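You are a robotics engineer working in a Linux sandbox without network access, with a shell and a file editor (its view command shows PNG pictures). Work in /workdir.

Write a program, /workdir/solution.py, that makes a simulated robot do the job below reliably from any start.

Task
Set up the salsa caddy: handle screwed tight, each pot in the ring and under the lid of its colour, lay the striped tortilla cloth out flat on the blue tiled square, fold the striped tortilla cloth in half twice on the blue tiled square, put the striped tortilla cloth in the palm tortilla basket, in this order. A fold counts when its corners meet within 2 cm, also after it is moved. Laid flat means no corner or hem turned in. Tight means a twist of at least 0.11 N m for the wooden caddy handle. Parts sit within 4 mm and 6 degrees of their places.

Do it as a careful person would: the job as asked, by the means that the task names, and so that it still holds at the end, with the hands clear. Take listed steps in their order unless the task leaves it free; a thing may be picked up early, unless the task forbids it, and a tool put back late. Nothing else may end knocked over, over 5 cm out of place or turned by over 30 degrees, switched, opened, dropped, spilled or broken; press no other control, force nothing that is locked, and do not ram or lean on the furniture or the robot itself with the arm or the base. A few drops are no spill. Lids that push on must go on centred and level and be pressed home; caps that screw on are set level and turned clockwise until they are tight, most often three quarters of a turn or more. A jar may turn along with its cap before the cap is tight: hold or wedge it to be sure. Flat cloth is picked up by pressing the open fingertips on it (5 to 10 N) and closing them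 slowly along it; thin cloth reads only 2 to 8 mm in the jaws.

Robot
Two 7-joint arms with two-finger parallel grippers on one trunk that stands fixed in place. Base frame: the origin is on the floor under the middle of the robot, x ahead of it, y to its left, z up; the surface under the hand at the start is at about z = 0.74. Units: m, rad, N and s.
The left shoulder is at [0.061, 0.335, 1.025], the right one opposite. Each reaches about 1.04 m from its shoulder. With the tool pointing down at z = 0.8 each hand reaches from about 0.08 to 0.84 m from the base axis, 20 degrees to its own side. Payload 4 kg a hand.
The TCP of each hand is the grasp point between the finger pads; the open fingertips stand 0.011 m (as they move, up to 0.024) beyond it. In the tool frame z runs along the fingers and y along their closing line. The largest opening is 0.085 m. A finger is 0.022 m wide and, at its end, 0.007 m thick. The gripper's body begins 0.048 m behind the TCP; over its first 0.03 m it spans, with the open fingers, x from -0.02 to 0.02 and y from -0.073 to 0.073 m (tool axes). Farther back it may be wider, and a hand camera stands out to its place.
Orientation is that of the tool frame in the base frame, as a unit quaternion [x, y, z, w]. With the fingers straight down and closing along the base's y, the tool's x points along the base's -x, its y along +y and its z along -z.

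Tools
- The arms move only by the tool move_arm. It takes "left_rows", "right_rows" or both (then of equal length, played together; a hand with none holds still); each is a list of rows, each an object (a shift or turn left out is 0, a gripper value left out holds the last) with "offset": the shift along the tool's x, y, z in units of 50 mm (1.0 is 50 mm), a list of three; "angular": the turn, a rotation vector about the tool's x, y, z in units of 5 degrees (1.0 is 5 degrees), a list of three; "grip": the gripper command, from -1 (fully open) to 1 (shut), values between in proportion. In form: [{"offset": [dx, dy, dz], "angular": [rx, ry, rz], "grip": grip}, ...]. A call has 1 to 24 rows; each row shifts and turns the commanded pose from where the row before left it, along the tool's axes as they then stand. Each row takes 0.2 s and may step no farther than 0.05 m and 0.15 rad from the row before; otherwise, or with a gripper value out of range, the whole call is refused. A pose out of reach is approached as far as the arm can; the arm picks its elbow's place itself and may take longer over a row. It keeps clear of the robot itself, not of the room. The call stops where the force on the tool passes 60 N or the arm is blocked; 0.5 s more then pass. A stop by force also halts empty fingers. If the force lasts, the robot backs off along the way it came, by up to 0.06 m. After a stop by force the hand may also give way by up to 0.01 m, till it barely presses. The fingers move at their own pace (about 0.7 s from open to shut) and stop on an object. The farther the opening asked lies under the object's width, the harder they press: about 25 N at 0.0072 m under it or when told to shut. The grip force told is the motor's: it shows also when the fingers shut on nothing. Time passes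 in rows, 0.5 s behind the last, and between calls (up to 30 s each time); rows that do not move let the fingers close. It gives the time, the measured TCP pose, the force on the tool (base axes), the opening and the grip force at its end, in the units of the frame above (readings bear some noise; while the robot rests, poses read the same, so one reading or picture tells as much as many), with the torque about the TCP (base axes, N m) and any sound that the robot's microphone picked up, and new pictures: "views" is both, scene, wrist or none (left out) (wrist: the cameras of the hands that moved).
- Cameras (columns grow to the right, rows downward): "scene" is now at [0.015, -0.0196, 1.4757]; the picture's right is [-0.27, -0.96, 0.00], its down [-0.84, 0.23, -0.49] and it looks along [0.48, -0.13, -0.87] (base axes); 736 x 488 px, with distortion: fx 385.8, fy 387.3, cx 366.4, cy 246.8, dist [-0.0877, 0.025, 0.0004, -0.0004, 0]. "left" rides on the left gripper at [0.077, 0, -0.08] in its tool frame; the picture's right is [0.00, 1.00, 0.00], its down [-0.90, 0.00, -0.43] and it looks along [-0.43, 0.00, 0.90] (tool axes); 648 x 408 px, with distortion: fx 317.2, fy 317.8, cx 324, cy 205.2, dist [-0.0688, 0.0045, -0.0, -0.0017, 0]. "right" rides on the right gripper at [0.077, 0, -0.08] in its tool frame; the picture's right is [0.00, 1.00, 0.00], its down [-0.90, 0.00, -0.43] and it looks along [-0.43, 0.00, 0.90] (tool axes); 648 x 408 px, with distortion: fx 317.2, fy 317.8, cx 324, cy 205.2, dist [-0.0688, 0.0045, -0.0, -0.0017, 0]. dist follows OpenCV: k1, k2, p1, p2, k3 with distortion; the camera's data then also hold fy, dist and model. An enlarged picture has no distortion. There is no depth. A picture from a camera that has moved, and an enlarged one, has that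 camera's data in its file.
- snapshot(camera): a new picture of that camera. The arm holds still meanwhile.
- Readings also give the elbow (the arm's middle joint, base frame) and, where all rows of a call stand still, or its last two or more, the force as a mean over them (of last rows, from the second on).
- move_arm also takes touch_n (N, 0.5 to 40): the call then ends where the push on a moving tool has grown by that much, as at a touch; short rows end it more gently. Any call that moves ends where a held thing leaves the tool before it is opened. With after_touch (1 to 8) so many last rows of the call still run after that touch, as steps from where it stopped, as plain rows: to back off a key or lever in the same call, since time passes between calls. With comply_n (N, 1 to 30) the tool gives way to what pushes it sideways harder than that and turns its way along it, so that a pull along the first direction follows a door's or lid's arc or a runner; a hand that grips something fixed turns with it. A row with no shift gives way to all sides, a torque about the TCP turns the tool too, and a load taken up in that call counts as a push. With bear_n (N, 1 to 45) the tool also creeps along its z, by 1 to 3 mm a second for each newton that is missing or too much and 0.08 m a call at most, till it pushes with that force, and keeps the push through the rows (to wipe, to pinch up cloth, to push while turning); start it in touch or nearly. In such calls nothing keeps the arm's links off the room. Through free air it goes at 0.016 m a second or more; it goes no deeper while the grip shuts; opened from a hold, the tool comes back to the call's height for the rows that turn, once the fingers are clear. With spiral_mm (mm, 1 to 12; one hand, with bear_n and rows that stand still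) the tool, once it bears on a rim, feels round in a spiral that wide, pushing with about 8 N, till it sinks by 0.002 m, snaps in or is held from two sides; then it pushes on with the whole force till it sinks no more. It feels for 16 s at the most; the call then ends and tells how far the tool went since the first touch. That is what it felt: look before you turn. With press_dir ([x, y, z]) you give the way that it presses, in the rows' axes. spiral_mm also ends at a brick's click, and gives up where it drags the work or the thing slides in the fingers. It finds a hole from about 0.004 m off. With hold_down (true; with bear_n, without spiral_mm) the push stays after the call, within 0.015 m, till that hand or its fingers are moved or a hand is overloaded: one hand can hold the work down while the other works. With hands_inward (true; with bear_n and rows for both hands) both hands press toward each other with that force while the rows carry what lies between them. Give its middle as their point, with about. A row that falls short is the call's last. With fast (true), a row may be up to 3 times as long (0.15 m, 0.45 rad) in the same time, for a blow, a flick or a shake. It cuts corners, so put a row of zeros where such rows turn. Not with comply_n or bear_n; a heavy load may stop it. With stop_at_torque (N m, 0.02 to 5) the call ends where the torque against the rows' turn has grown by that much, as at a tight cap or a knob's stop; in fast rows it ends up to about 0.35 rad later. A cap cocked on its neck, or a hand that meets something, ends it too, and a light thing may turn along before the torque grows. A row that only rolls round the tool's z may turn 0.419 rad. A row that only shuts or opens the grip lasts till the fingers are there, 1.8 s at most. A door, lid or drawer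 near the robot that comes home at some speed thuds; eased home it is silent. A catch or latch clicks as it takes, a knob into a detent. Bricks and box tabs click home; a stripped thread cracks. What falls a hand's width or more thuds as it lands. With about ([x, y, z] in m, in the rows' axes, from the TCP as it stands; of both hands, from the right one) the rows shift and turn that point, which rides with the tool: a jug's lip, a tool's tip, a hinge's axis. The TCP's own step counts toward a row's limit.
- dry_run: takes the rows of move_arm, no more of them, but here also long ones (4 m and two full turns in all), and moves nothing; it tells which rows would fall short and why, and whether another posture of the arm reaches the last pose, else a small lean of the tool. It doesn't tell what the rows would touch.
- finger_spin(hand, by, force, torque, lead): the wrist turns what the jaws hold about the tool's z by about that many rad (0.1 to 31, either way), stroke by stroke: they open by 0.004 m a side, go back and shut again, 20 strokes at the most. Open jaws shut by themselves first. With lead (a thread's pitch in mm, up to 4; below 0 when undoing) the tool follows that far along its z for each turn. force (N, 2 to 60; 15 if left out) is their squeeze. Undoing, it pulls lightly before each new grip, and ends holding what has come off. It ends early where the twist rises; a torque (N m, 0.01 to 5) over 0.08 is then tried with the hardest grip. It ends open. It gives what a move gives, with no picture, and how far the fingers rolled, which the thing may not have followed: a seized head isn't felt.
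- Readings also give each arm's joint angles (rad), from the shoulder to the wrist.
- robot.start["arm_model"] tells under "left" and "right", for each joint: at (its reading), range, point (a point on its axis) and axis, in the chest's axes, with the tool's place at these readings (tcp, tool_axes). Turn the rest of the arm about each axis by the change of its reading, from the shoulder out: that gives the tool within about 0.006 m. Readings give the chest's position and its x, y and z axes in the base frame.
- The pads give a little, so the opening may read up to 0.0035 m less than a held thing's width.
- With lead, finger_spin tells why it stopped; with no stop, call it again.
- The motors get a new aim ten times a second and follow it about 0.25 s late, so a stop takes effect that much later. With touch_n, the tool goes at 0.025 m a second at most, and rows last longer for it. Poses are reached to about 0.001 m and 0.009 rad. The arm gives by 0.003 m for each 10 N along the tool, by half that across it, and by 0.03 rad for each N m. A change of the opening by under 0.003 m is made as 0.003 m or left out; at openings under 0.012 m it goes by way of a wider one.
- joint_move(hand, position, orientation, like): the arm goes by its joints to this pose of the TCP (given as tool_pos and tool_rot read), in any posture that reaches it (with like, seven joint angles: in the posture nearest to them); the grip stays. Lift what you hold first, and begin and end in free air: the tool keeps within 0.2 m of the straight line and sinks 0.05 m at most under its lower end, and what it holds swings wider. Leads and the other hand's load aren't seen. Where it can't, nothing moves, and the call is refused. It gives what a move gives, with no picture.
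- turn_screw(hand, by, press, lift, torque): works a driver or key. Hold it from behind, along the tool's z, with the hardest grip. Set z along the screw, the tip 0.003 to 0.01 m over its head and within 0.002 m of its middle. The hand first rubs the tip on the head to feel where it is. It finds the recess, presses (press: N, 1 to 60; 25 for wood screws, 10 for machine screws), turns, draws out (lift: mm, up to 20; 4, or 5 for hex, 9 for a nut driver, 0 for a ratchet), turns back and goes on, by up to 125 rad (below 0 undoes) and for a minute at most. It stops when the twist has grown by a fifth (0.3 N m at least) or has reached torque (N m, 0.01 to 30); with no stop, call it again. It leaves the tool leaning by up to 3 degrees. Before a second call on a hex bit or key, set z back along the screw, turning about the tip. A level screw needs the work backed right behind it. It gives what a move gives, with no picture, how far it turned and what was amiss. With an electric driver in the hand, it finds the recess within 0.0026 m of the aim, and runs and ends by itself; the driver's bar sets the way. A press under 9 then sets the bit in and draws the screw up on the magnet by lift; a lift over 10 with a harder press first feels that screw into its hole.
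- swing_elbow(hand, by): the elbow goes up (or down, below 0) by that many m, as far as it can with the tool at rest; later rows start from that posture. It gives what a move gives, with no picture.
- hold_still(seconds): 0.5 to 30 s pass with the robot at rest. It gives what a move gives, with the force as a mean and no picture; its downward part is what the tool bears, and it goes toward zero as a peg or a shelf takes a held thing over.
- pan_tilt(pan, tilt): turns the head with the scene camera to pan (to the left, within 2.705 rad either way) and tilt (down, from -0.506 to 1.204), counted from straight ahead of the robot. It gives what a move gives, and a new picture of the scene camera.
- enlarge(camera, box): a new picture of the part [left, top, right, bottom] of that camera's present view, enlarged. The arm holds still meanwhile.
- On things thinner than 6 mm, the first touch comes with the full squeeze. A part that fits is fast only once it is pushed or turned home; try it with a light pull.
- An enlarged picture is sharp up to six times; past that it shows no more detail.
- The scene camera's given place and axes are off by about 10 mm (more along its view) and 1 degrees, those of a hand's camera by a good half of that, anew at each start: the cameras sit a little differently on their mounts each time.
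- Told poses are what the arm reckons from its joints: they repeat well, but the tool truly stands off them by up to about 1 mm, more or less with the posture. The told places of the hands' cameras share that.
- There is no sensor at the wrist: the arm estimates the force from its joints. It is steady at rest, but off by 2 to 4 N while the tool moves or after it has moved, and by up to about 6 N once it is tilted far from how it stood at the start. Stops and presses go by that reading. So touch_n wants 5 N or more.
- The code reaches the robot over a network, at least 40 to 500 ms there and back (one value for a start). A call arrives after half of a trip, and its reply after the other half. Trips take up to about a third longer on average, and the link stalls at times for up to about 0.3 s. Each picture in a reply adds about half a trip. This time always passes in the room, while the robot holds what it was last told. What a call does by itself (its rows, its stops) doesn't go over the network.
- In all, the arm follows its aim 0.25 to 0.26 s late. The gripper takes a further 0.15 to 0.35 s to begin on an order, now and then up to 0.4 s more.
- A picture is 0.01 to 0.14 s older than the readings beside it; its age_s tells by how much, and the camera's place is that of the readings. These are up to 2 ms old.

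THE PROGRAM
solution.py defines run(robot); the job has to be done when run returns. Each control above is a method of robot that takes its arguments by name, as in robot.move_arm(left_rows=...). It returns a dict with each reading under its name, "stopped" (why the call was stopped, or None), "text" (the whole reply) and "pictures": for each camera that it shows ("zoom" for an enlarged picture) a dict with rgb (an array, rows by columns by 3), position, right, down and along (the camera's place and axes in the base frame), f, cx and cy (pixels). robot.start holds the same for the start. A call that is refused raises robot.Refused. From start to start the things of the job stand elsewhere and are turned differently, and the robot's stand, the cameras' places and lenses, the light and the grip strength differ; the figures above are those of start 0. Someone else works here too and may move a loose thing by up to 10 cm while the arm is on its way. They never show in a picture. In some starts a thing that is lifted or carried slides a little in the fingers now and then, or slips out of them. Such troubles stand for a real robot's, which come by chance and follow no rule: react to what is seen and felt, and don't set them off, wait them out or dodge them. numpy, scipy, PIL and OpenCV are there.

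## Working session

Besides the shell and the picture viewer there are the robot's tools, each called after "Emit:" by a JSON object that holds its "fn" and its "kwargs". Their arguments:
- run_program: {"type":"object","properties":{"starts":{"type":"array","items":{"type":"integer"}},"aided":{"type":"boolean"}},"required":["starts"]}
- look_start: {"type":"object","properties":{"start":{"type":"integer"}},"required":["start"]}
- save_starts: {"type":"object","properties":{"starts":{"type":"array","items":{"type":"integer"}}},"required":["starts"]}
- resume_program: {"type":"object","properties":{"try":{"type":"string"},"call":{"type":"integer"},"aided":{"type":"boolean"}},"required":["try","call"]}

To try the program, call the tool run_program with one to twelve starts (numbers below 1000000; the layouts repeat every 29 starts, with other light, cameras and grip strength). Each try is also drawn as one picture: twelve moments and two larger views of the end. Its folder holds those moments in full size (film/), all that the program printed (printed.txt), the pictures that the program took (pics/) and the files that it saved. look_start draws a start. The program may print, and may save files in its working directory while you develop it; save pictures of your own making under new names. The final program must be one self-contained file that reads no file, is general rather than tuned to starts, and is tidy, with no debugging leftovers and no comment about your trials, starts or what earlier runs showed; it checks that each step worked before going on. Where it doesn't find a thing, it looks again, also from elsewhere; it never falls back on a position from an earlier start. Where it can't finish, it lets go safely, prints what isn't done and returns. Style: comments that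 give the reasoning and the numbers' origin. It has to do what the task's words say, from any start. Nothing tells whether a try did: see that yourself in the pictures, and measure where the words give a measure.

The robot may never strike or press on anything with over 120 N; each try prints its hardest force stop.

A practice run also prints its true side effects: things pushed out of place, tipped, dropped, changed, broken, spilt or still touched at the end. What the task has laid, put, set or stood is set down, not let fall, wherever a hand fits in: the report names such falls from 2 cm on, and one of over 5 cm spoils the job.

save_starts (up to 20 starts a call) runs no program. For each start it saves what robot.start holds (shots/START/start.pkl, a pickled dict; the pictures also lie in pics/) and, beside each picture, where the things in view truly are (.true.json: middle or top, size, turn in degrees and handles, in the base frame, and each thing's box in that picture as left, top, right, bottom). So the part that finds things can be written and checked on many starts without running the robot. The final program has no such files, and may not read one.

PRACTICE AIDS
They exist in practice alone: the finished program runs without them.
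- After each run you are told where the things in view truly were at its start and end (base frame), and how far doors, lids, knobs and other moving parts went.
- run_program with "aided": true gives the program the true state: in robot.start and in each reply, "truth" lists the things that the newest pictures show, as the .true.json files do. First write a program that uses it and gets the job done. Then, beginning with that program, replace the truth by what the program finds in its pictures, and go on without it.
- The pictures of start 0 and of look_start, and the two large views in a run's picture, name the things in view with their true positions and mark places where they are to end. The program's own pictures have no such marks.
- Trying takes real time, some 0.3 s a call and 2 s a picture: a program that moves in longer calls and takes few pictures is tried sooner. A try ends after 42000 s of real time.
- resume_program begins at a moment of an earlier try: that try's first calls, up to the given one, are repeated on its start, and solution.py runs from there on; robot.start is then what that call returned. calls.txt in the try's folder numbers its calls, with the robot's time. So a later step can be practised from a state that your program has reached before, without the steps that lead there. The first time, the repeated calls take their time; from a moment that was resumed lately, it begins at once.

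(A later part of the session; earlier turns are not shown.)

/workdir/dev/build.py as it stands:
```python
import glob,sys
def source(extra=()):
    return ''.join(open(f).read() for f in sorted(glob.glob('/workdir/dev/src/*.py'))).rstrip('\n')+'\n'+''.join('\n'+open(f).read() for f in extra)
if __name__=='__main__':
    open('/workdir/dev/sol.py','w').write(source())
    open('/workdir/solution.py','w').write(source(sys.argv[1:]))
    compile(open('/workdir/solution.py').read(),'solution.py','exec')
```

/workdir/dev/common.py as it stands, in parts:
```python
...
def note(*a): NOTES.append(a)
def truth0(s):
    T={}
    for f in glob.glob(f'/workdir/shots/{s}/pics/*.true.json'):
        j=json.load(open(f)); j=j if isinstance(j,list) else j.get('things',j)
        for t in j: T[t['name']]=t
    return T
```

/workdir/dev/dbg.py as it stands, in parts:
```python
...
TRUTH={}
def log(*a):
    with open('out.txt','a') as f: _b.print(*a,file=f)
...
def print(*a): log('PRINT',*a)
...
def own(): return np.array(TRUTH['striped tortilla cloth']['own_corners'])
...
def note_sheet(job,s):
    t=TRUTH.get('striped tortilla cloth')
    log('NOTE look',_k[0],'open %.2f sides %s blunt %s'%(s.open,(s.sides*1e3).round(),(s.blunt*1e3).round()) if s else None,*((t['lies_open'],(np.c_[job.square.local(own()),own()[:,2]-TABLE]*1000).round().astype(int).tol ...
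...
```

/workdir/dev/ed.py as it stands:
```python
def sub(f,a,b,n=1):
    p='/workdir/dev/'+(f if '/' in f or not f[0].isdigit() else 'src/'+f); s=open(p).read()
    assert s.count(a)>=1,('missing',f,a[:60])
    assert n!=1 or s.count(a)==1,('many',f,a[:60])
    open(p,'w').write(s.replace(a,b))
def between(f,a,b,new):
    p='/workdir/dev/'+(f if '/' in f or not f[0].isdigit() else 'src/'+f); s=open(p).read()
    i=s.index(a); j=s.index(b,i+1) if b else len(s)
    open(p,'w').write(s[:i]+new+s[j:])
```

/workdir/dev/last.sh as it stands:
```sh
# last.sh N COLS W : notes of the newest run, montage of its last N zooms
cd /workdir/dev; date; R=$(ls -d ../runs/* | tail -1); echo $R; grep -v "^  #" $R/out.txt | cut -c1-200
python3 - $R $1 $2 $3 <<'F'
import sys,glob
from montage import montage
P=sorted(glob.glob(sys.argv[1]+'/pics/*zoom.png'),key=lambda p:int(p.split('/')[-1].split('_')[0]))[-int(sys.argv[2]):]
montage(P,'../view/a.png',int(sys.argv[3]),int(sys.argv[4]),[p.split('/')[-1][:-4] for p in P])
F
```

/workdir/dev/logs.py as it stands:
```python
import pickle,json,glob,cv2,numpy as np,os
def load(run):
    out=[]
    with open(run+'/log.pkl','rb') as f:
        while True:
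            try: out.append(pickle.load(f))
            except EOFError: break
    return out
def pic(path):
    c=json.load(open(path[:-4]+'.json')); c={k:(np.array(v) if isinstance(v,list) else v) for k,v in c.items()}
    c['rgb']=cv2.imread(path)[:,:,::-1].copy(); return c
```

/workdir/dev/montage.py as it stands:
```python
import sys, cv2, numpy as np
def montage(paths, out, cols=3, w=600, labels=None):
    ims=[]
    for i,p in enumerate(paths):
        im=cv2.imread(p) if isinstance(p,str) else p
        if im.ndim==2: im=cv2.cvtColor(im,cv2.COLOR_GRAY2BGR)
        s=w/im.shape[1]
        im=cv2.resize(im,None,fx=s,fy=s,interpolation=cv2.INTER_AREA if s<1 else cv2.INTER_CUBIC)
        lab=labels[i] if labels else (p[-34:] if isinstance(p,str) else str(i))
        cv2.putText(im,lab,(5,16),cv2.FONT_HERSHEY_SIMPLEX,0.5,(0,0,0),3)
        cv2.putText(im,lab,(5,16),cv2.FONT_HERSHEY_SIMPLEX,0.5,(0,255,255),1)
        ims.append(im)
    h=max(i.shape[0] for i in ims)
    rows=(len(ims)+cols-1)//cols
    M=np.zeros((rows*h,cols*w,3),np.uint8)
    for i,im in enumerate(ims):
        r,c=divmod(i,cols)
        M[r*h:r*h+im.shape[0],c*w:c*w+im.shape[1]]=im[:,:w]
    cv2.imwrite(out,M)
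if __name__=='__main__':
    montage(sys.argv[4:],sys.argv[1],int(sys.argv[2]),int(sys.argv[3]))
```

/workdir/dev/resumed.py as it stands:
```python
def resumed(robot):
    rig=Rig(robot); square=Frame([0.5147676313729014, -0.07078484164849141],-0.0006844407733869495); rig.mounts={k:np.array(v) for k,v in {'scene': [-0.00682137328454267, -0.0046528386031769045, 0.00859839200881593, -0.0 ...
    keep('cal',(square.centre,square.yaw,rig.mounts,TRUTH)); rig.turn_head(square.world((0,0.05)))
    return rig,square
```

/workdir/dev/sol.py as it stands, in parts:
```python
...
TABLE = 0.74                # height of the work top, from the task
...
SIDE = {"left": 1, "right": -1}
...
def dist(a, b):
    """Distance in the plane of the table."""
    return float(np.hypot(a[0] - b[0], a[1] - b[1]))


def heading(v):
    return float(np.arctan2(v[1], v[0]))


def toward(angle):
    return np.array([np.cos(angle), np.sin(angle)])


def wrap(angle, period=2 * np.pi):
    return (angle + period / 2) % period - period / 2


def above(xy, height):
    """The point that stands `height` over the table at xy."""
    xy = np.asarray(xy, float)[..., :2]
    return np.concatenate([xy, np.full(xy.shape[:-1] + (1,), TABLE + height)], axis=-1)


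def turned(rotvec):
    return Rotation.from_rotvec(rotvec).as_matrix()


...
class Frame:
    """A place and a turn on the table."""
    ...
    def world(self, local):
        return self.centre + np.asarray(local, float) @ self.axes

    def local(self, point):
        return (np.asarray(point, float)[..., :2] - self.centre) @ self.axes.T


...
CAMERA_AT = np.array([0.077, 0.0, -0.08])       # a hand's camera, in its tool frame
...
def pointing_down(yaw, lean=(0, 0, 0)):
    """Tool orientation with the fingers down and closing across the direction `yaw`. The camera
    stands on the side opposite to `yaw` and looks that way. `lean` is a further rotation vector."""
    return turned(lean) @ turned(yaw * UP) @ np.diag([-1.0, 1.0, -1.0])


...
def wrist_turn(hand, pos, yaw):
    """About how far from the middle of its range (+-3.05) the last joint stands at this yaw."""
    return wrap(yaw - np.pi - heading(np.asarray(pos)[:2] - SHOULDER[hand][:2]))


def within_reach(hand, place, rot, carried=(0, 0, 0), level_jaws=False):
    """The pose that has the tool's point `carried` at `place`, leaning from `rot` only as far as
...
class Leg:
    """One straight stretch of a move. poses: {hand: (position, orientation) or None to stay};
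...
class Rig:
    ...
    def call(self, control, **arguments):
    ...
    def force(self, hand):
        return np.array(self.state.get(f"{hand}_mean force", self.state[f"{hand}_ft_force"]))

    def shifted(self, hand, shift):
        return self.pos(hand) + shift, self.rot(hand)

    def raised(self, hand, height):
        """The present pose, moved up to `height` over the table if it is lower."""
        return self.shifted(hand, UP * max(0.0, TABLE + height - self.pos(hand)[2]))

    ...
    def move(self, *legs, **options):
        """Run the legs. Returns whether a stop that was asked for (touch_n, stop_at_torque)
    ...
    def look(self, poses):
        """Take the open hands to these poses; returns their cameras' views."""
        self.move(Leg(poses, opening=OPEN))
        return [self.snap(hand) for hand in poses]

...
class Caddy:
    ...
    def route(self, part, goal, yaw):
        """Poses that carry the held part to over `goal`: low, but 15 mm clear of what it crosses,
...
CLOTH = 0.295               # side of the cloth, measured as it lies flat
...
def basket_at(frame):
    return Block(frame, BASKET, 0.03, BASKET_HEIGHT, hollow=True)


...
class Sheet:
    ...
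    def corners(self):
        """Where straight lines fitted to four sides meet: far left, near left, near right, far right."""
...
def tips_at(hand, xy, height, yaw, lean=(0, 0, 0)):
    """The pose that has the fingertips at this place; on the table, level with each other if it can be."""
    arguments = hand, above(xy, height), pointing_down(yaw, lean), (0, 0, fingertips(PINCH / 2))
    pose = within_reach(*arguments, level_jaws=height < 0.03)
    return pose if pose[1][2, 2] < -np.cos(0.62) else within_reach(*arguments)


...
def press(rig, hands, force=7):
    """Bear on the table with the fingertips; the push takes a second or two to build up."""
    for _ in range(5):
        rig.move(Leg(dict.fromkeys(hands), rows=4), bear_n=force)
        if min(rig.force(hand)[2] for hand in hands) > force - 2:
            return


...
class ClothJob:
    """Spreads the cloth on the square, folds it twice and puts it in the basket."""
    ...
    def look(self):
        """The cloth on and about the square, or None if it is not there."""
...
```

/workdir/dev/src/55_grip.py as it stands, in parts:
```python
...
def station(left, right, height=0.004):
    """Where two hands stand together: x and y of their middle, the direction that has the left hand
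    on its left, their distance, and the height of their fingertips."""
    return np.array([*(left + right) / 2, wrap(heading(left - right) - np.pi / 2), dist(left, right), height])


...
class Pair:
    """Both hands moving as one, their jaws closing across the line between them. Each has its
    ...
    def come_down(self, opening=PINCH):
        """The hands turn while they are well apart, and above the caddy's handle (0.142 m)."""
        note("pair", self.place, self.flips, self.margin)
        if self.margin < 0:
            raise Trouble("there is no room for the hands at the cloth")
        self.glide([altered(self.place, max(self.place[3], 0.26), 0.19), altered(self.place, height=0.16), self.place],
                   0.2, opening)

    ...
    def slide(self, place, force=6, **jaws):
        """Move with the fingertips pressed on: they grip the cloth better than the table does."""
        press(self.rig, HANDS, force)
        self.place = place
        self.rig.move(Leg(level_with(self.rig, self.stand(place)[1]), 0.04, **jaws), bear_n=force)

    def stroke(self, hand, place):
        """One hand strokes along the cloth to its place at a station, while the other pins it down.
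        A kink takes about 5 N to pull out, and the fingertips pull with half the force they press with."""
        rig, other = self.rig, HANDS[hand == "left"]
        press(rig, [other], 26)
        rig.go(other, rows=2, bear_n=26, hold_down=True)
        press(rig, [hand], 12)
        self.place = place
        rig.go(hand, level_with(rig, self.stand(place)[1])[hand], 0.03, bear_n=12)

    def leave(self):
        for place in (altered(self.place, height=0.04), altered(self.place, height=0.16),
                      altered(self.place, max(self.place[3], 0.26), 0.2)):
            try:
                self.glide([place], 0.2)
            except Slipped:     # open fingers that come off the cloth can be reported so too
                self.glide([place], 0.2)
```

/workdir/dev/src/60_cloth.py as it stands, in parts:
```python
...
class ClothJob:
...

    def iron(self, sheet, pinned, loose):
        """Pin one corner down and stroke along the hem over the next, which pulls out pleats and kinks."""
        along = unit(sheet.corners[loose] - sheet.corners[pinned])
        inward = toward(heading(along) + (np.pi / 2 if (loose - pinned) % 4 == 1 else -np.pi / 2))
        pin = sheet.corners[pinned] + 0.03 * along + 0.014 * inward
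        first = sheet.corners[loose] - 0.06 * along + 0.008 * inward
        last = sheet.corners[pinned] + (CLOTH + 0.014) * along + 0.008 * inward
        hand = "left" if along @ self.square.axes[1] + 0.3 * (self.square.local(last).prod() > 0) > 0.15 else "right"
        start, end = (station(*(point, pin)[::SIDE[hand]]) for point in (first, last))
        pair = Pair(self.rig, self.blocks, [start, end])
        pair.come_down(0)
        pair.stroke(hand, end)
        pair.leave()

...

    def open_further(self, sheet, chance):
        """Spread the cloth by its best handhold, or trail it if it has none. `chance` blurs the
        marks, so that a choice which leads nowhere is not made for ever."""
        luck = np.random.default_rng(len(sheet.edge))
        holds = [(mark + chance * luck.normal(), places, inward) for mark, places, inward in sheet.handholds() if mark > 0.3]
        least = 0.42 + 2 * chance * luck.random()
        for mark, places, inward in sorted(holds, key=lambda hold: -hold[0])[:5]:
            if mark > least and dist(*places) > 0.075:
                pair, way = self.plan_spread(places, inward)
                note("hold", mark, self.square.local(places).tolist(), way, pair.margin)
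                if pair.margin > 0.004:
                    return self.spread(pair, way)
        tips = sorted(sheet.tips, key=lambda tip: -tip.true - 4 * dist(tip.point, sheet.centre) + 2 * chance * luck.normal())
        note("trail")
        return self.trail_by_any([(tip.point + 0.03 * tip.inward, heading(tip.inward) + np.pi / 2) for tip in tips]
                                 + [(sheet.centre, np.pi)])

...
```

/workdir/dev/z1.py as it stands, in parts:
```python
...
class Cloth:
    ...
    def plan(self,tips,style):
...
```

View /workdir/view/a.png

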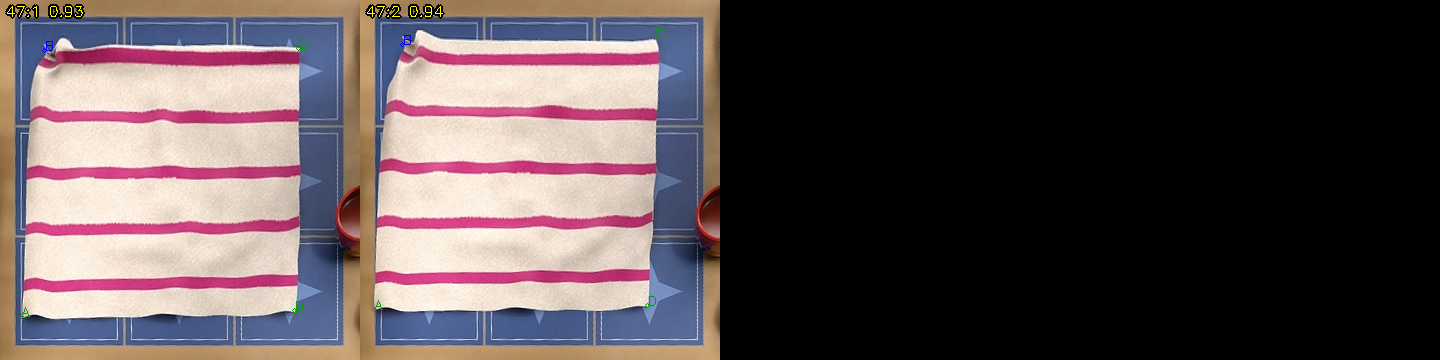

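```bash
cd /workdir/dev && grep bear_n ../runs/024_start47/out.txt | cut -c1-170 | tail -7;  grep bear_n ../runs/021_start47/out.txt | cut -c1-170 | tail -3; cat > z8.py <<'E'
def closeup(rig,hand,xy,yaw,lean=0.6,h=0.16):
    rot=pointing_down(yaw)@turned([0,-lean+0.44,0])
    along=rot@[-0.43,0,0.9]
    eye=above(xy,0)-along*h/ -along[2]
    rig.look({hand:within_reach(hand,eye,rot,CAMERA_AT)})
    rig.call('enlarge',camera=hand,box=[214,132,434,278])
def yaw_of(h,xy,y): return min((y,y+np.pi),key=lambda t:abs(wrist_turn(h,xy,t)))
def pin(c,hand,xy,force=25):
    rig=c.rig; yo=-SIDE[hand]*np.pi/2
    rig.move(Leg({hand:tips_at(hand,xy,.17,yo)},opening=0.03),Leg({hand:tips_at(hand,xy,.004,yo)},.15))
    press(rig,[hand],force); rig.move(Leg({hand:None},rows=3),bear_n=force,hold_down=True)
def iron(c,hand,a,b,force,opening=0,to=None,across=True):
    rig=c.rig
    y=yaw_of(hand,a,heading(b-a)+np.pi/2*across)
    rig.move(Leg({hand:tips_at(hand,a,.1,y)},opening=opening),Leg({hand:tips_at(hand,a,.005,y)},.15))
    press(rig,[hand],force); rig.call('enlarge',camera=hand,box=[204,180,444,340])
    rig.move(Leg({hand:rig.shifted(hand,np.append(b-a,0))},.03,(opening,to) if to else None,rows=8),bear_n=force); rig.call('enlarge',camera=hand,box=[204,180,444,340])
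    log('NOTE F',rig.force(hand))
    rig.move(Leg({hand:rig.raised(hand,.15)}))
def check(c,tag,i=1,hand='left'):
    B=own()[i]; closeup(c.rig,hand,B[:2]-.01,np.pi); log('NOTE',tag,TRUTH['striped tortilla cloth']['lies_open'],(np.c_[c.square.local(own()),own()[:,2]-TABLE]*1000).round().astype(int).tolist()); return own()[i][:2]
E
cat > z8r.py <<'E'
def run(robot):
    rig,sq=resumed(robot)
    try:
        c=ClothJob(rig,sq,np.array(TRUTH['stone caddy base']['centre'][:2]))
        s=c.look(); note_sheet(c,s); B=own()[1][:2]
        pin(c,'right',B+(-.015,-.2))
        for k in range(2): iron(c,'left',B+(-.003,.003),B+(.005,.035),10); B=check(c,'drag tip')
    except Exception: log(_tb.format_exc())
E
python3 build.py dbg.py resumed.py z8.py z8r.py
```

```text
  #6 move_arm t=201.2 real=23 {'bear_n': 26} r[4] p=[0.6449, -0.167, 0.7653] F=[-3.7, -3.1, 25.4] Mz=-0.05 o=0.0 g=28.9 q7=-1.635 e=[0.3821, -0.181, 1.2509]  
  #7 move_arm t=202.6 real=29 {'bear_n': 26} r[4] p=[0.6453, -0.1668, 0.7653] F=[-4.4, -3.2, 26.6] Mz=-0.04 o=0.0 g=29.2 q7=-1.635 e=[0.3821, -0.181, 1.2509]  
  #8 move_arm t=203.6 real=35 {'bear_n': 26, 'hold_down': True} r[2] p=[0.6452, -0.1668, 0.7653] F=[-3.7, -3.0, 26.3] Mz=-0.04 o=0.0 g=29.0 q7=-1.635 e=[0.3821, -0.181, 1
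  #9 move_arm t=205.0 real=43 {'bear_n': 12} l[4] p=[0.649, 0.0234, 0.765] F=[-1.2, 1.8, 12.5] Mz=-0.25 o=0.0 g=24.8 q7=-1.944 e=[0.39, 0.1431, 1.208]  
  #10 move_arm t=206.4 real=51 {'bear_n': 12} l[4] p=[0.649, 0.0233, 0.765] F=[-0.9, 1.7, 11.3] Mz=-0.26 o=0.0 g=26.2 q7=-1.944 e=[0.3898, 0.1429, 1.2069]  
  #11 move_arm t=210.1 real=74 {'bear_n': 12} l[15] p=[0.6483, 0.1039, 0.7653] F=[1.4, -6.5, 12.2] Mz=-0.07 o=0.0 g=24.9 q7=-1.813 e=[0.393, 0.1892, 1.2399]  
  #25 move_arm t=230.6 real=106 {'bear_n': 10} l[4] p=[0.6575, 0.0818, 0.7646] F=[-1.4, 1.2, 10.4] Mz=-0.11 o=0.0 g=29.0 q7=-0.162 e=[0.411, 0.2099, 1.223]  
  #26 move_arm t=232.0 real=113 {'bear_n': 10} l[4] p=[0.6576, 0.0818, 0.7647] F=[-1.6, 1.1, 9.3] Mz=-0.12 o=0.0 g=28.9 q7=-0.162 e=[0.411, 0.2099, 1.223]  
  #27 move_arm t=234.2 real=122 {'bear_n': 10} l[8] p=[0.6659, 0.1054, 0.7649] F=[1.3, -2.6, 10.1] Mz=-0.22 o=0.0 g=28.5 q7=-0.12 e=[0.4149, 0.225, 1.2252]  
```

Emit:
{"fn": "resume_program", "kwargs": {"try": "019_start47", "call": 80, "aided": true}}

```text
start 47: the program ran to its end; ended at 225 s after 27 calls; force stops 0; side effects: tortilla cloth is still touched; picture: runs/025_start47/film.png
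truly, at the start (base frame, m): stone caddy base middle [0.658, -0.358, 0.756], turned 92.0 degrees; red salsa pot middle [0.455, -0.256, 0.765], turned -4.0 degrees; red pot lid middle [0.373, -0.584, 0.761], turned -153.0 degrees; green salsa pot middle [0.499, -0.383, 0.769], turned 38.0 degrees; green pot lid middle [0.346, -0.379, 0.763], turned 87.0 degrees; white cream pot middle [0.395, -0.47, 0.769], turned -126.0 degrees; white pot lid middle [0.37, -0.291, 0.763], turned 167.0 degrees; wooden caddy handle middle [0.455, -0.545, 0.81], turned -90.0 degrees; striped tortilla cloth middle [0.707, 0.329, 0.756], its own corners [[0.773, 0.249, 0.741], [0.765, 0.332, 0.744], [0.699, 0.348, 0.766], [0.747, 0.293, 0.77]], 21% lying open; blue tiled square top [0.515, -0.07, 0.74], turned 90.0 degrees; tortilla basket top [0.446, 0.239, 0.745], turned -95.0 degrees; palm tortilla basket middle [0.446, 0.239, 0.76], turned -95.0 degrees; purple prep board middle [0.425, -0.425, 0.744], turned -90.0 degrees
truly, at the end (base frame, m): stone caddy base middle [0.658, -0.358, 0.756], turned 92.0 degrees; red salsa pot middle [0.455, -0.256, 0.765], turned -4.0 degrees; green salsa pot middle [0.499, -0.383, 0.769], turned 38.0 degrees; green pot lid middle [0.346, -0.379, 0.763], turned 87.0 degrees; white pot lid middle [0.37, -0.291, 0.763], turned 167.0 degrees; striped tortilla cloth middle [0.529, -0.043, 0.742], its own corners [[0.394, 0.114, 0.741], [0.684, 0.082, 0.747], [0.662, -0.189, 0.741], [0.379, -0.174, 0.741]], 94% lying open; blue tiled square top [0.515, -0.07, 0.74], turned 90.0 degrees; tortilla basket top [0.446, 0.239, 0.745], turned -95.0 degrees; caddy leaflet middle [0.897, -0.24, 0.873], turned -91.0 degrees; palm tortilla basket middle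 [0.446, 0.239, 0.76], turned -95.0 degrees; purple prep board middle [0.425, -0.425, 0.744], turned -90.0 degrees
```

```bash
bash /workdir/dev/last.sh 6 3 420
```

```text
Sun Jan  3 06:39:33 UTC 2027
../runs/025_start47
NOTE look 1 open 0.93 sides [286. 290. 281. 280.] blunt [17.  5.  7.  5.] 0.93 [[-145, 167, 1], [136, 143, 13], [138, -125, 1], [-139, -121, 1]]
NOTE F [-0.1 -3.2  8.7]
NOTE drag tip 0.96 [[-138, 173, 1], [156, 159, 4], [141, -125, 1], [-138, -114, 1]]
NOTE F [ 0.9 -5.6  8.6]
NOTE drag tip 0.94 [[-121, 185, 1], [169, 153, 7], [147, -118, 1], [-136, -103, 1]]
```

View /workdir/view/a.png

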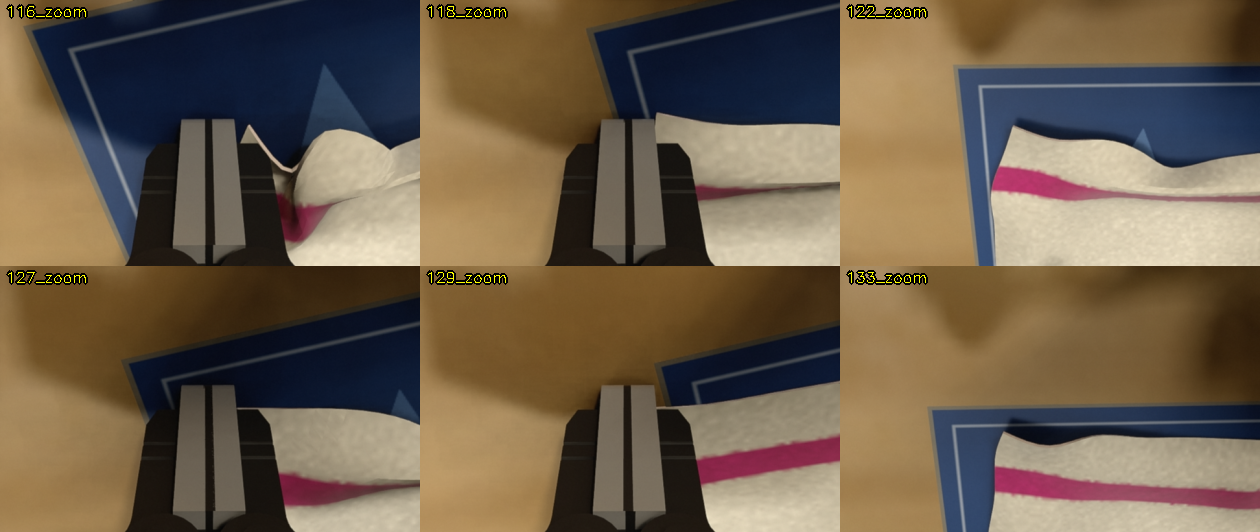

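```bash
cd /workdir/dev && python3 - <<'E'
from ed import *
between('55_grip.py','    def stroke(','    def leave(self):','')
between('60_cloth.py','    def iron(self','    def open_further','''    def plan_stretch(self, sheet, side):
        """The pair that presses on the outermost 8 mm at both ends of a hem, and the station at
        which it has that hem taut, and drawn out toward its place on the square."""
        first, second = sheet.corners[side], sheet.corners[(side + 1) % 4]
        hem = Frame(first, heading(second - first))
        local = hem.local(sheet.edge)
        reach = local[np.abs(local[:, 1]) < 0.016, 0]
        low, high = reach.min(), reach.max()
        places = hem.world([(low - 0.003, 0.012), (high + 0.003, 0.012)])
        shares = 0.003 + np.maximum([low, dist(first, second) - high], 0)       # the blunter end goes farther
        apart = np.clip(CLOTH + 0.006 - (high - low), 0.012, 0.045) * shares / shares.sum() * [-1, 1]
        short = CLOTH / 2 - 0.012 - (places - self.spot.centre) @ toward(self.spot.yaw + (side + 1) * np.pi / 2)
        goals = places + np.outer(apart, hem.axes[0]) - np.outer(np.maximum(short, 0.002), hem.axes[1])
        routes = [[station(*places[::order]), station(*goals[::order])] for order in (1, -1)]
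        return max(((Pair(self.rig, self.blocks, route), route[1]) for route in routes if abs(route[0][2]) < 1.9),
                   key=lambda plan: plan[0].margin)

    def stretch(self, sheet, done):
        """Stretch the shortest hem that is not yet `done`. That pulls out pleats, and the kinks that
        pinches leave near corners, which no hanging undoes. Returns whether there was one to stretch."""
        lack = CLOTH - np.linalg.norm(sheet.ends - np.roll(sheet.ends, -1, axis=0), axis=1)
        beyond = [np.max((self.spot.centre - sheet.ends) @ toward(self.spot.yaw + (side + 1) * np.pi / 2)) - CLOTH / 2
                  for side in range(4)]
        need = np.maximum(lack, np.subtract(beyond, 0.006))
        for side in np.argsort(-need):
            if need[side] > 0.009 and side not in done:        # a taut hem measures 0.005 short
                done.add(side)
                pair, end = self.plan_stretch(sheet, side)
                note("act", "S%d:%d%s" % (side, need[side] * 1000, "" if pair.margin > 0.002 else "x"))
                if pair.margin > 0.002:
                    pair.come_down(0.005)
                    pair.slide(end, 9)
                    pair.leave()
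                    return True
        return False

''')
E
cat > t_room.py <<'E'
from common import *
class S:
    def __init__(s,spot,rot=0):
        f=Frame(spot.centre,spot.yaw+rot); s.corners=s.ends=f.world(np.array([(1,1),(-1,1),(-1,-1),(1,-1)])*.145)
        s.edge=np.concatenate([np.linspace(s.corners[i],s.corners[(i+1)%4],290) for i in range(4)])
def job(s):
    T=truth0(s); sq=Frame(T['blue tiled square']['top']); c=np.array(T['stone caddy base']['centre'][:2])
    c[1]-=np.clip(sq.local(c)[1]+.098+.175+.03,0,.044)
    j=ClothJob(None,sq,c); B=T.get('palm tortilla basket',{'centre':sq.world((-.08,.31)),'yaw':0}); j.basket=basket_at(Frame(B['centre'],wrap(np.radians(B['yaw']),np.pi/2))); return j
if __name__=='__main__':
  for s in range(29):
    j=job(s); print(s,j.square.centre,*['%d'%(j.plan_stretch(S(j.spot,r),k)[0].margin*1e3)+(' |' if r>0 else '') for k in range(4) for r in (-.05,.05)],end='\n' if s%2 else '      ')
E
python3 t_room.py; python3 - <<'E'
from common import *
ims=[cv2.imread(p) for p in sorted(glob.glob('/workdir/runs/019_start47/film/*'))[-2:]]
print(sorted(glob.glob('/workdir/runs/019_start47/film/*'))[-3:]); montage(ims,'../view/a.png',2,560,['',''])
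E
```

```text
0 [ 0.415 -0.12 ] 9 14 | 15 15 | 3 6 | 14 14 |      1 [0.465 0.03 ] 9 14 | 15 15 | 9 14 | 14 14 |
2 [0.565 0.03 ] 15 15 | 15 15 | -2 2 | 14 14 |      3 [ 0.515 -0.02 ] 10 14 | 15 15 | 14 14 | 14 15 |
4 [0.565 0.03 ] 15 15 | 15 15 | 8 12 | 14 14 |      5 [ 0.615 -0.02 ] 15 15 | 15 15 | 8 10 | 14 14 |
6 [ 0.465 -0.02 ] 14 14 | 15 15 | 3 8 | 14 14 |      7 [0.515 0.03 ] 14 14 | 15 15 | 5 11 | 14 14 |
8 [0.465 0.03 ] 10 14 | 15 15 | 14 14 | 15 15 |      9 [0.565 0.03 ] 15 15 | 15 15 | 0 4 | 14 14 |
10 [ 0.415 -0.07 ] 13 14 | 15 15 | -3 0 | 14 14 |      11 [0.565 0.03 ] 15 15 | 15 15 | 14 14 | 15 15 |
12 [ 0.415 -0.07 ] 14 14 | 15 15 | 14 14 | 15 15 |      13 [ 0.415 -0.07 ] 14 14 | 15 15 | 3 8 | 14 14 |
14 [0.415 0.03 ] 14 14 | 15 15 | 0 2 | 14 14 |      15 [0.565 0.03 ] 15 15 | 15 15 | 0 6 | 14 14 |
16 [0.465 0.08 ] 14 14 | 15 15 | 5 11 | 14 14 |      17 [ 0.415 -0.12 ] 13 14 | 15 15 | 1 5 | 14 14 |
18 [ 0.515 -0.07 ] 14 14 | 15 15 | 3 8 | 14 14 |      19 [0.415 0.03 ] 14 14 | 15 15 | 3 8 | 14 14 |
20 [0.465 0.03 ] 14 14 | 15 15 | 14 14 | 15 15 |      21 [ 0.415 -0.12 ] 14 14 | 15 15 | 14 14 | 14 15 |
22 [ 0.465 -0.02 ] 14 14 | 15 15 | 14 14 | 14 15 |      23 [0.465 0.03 ] 14 14 | 15 15 | 5 11 | 14 14 |
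24 [0.465 0.03 ] 14 14 | 15 15 | 14 14 | 15 15 |      25 [ 0.515 -0.02 ] 14 14 | 15 15 | 14 14 | 15 15 |
26 [ 0.415 -0.02 ] 14 14 | 15 15 | 5 10 | 14 14 |      27 [0.565 0.13 ] 13 14 | 15 15 | -18 -14 | -10 -3 |
28 [0.515 0.03 ] 14 14 | 15 15 | 5 11 | 14 14 |      ['/workdir/runs/019_start47/film/09_437s.png', '/workdir/runs/019_start47/film/10_545s.png', '/workdir/runs/019_start47/film/11_664s.png']
```

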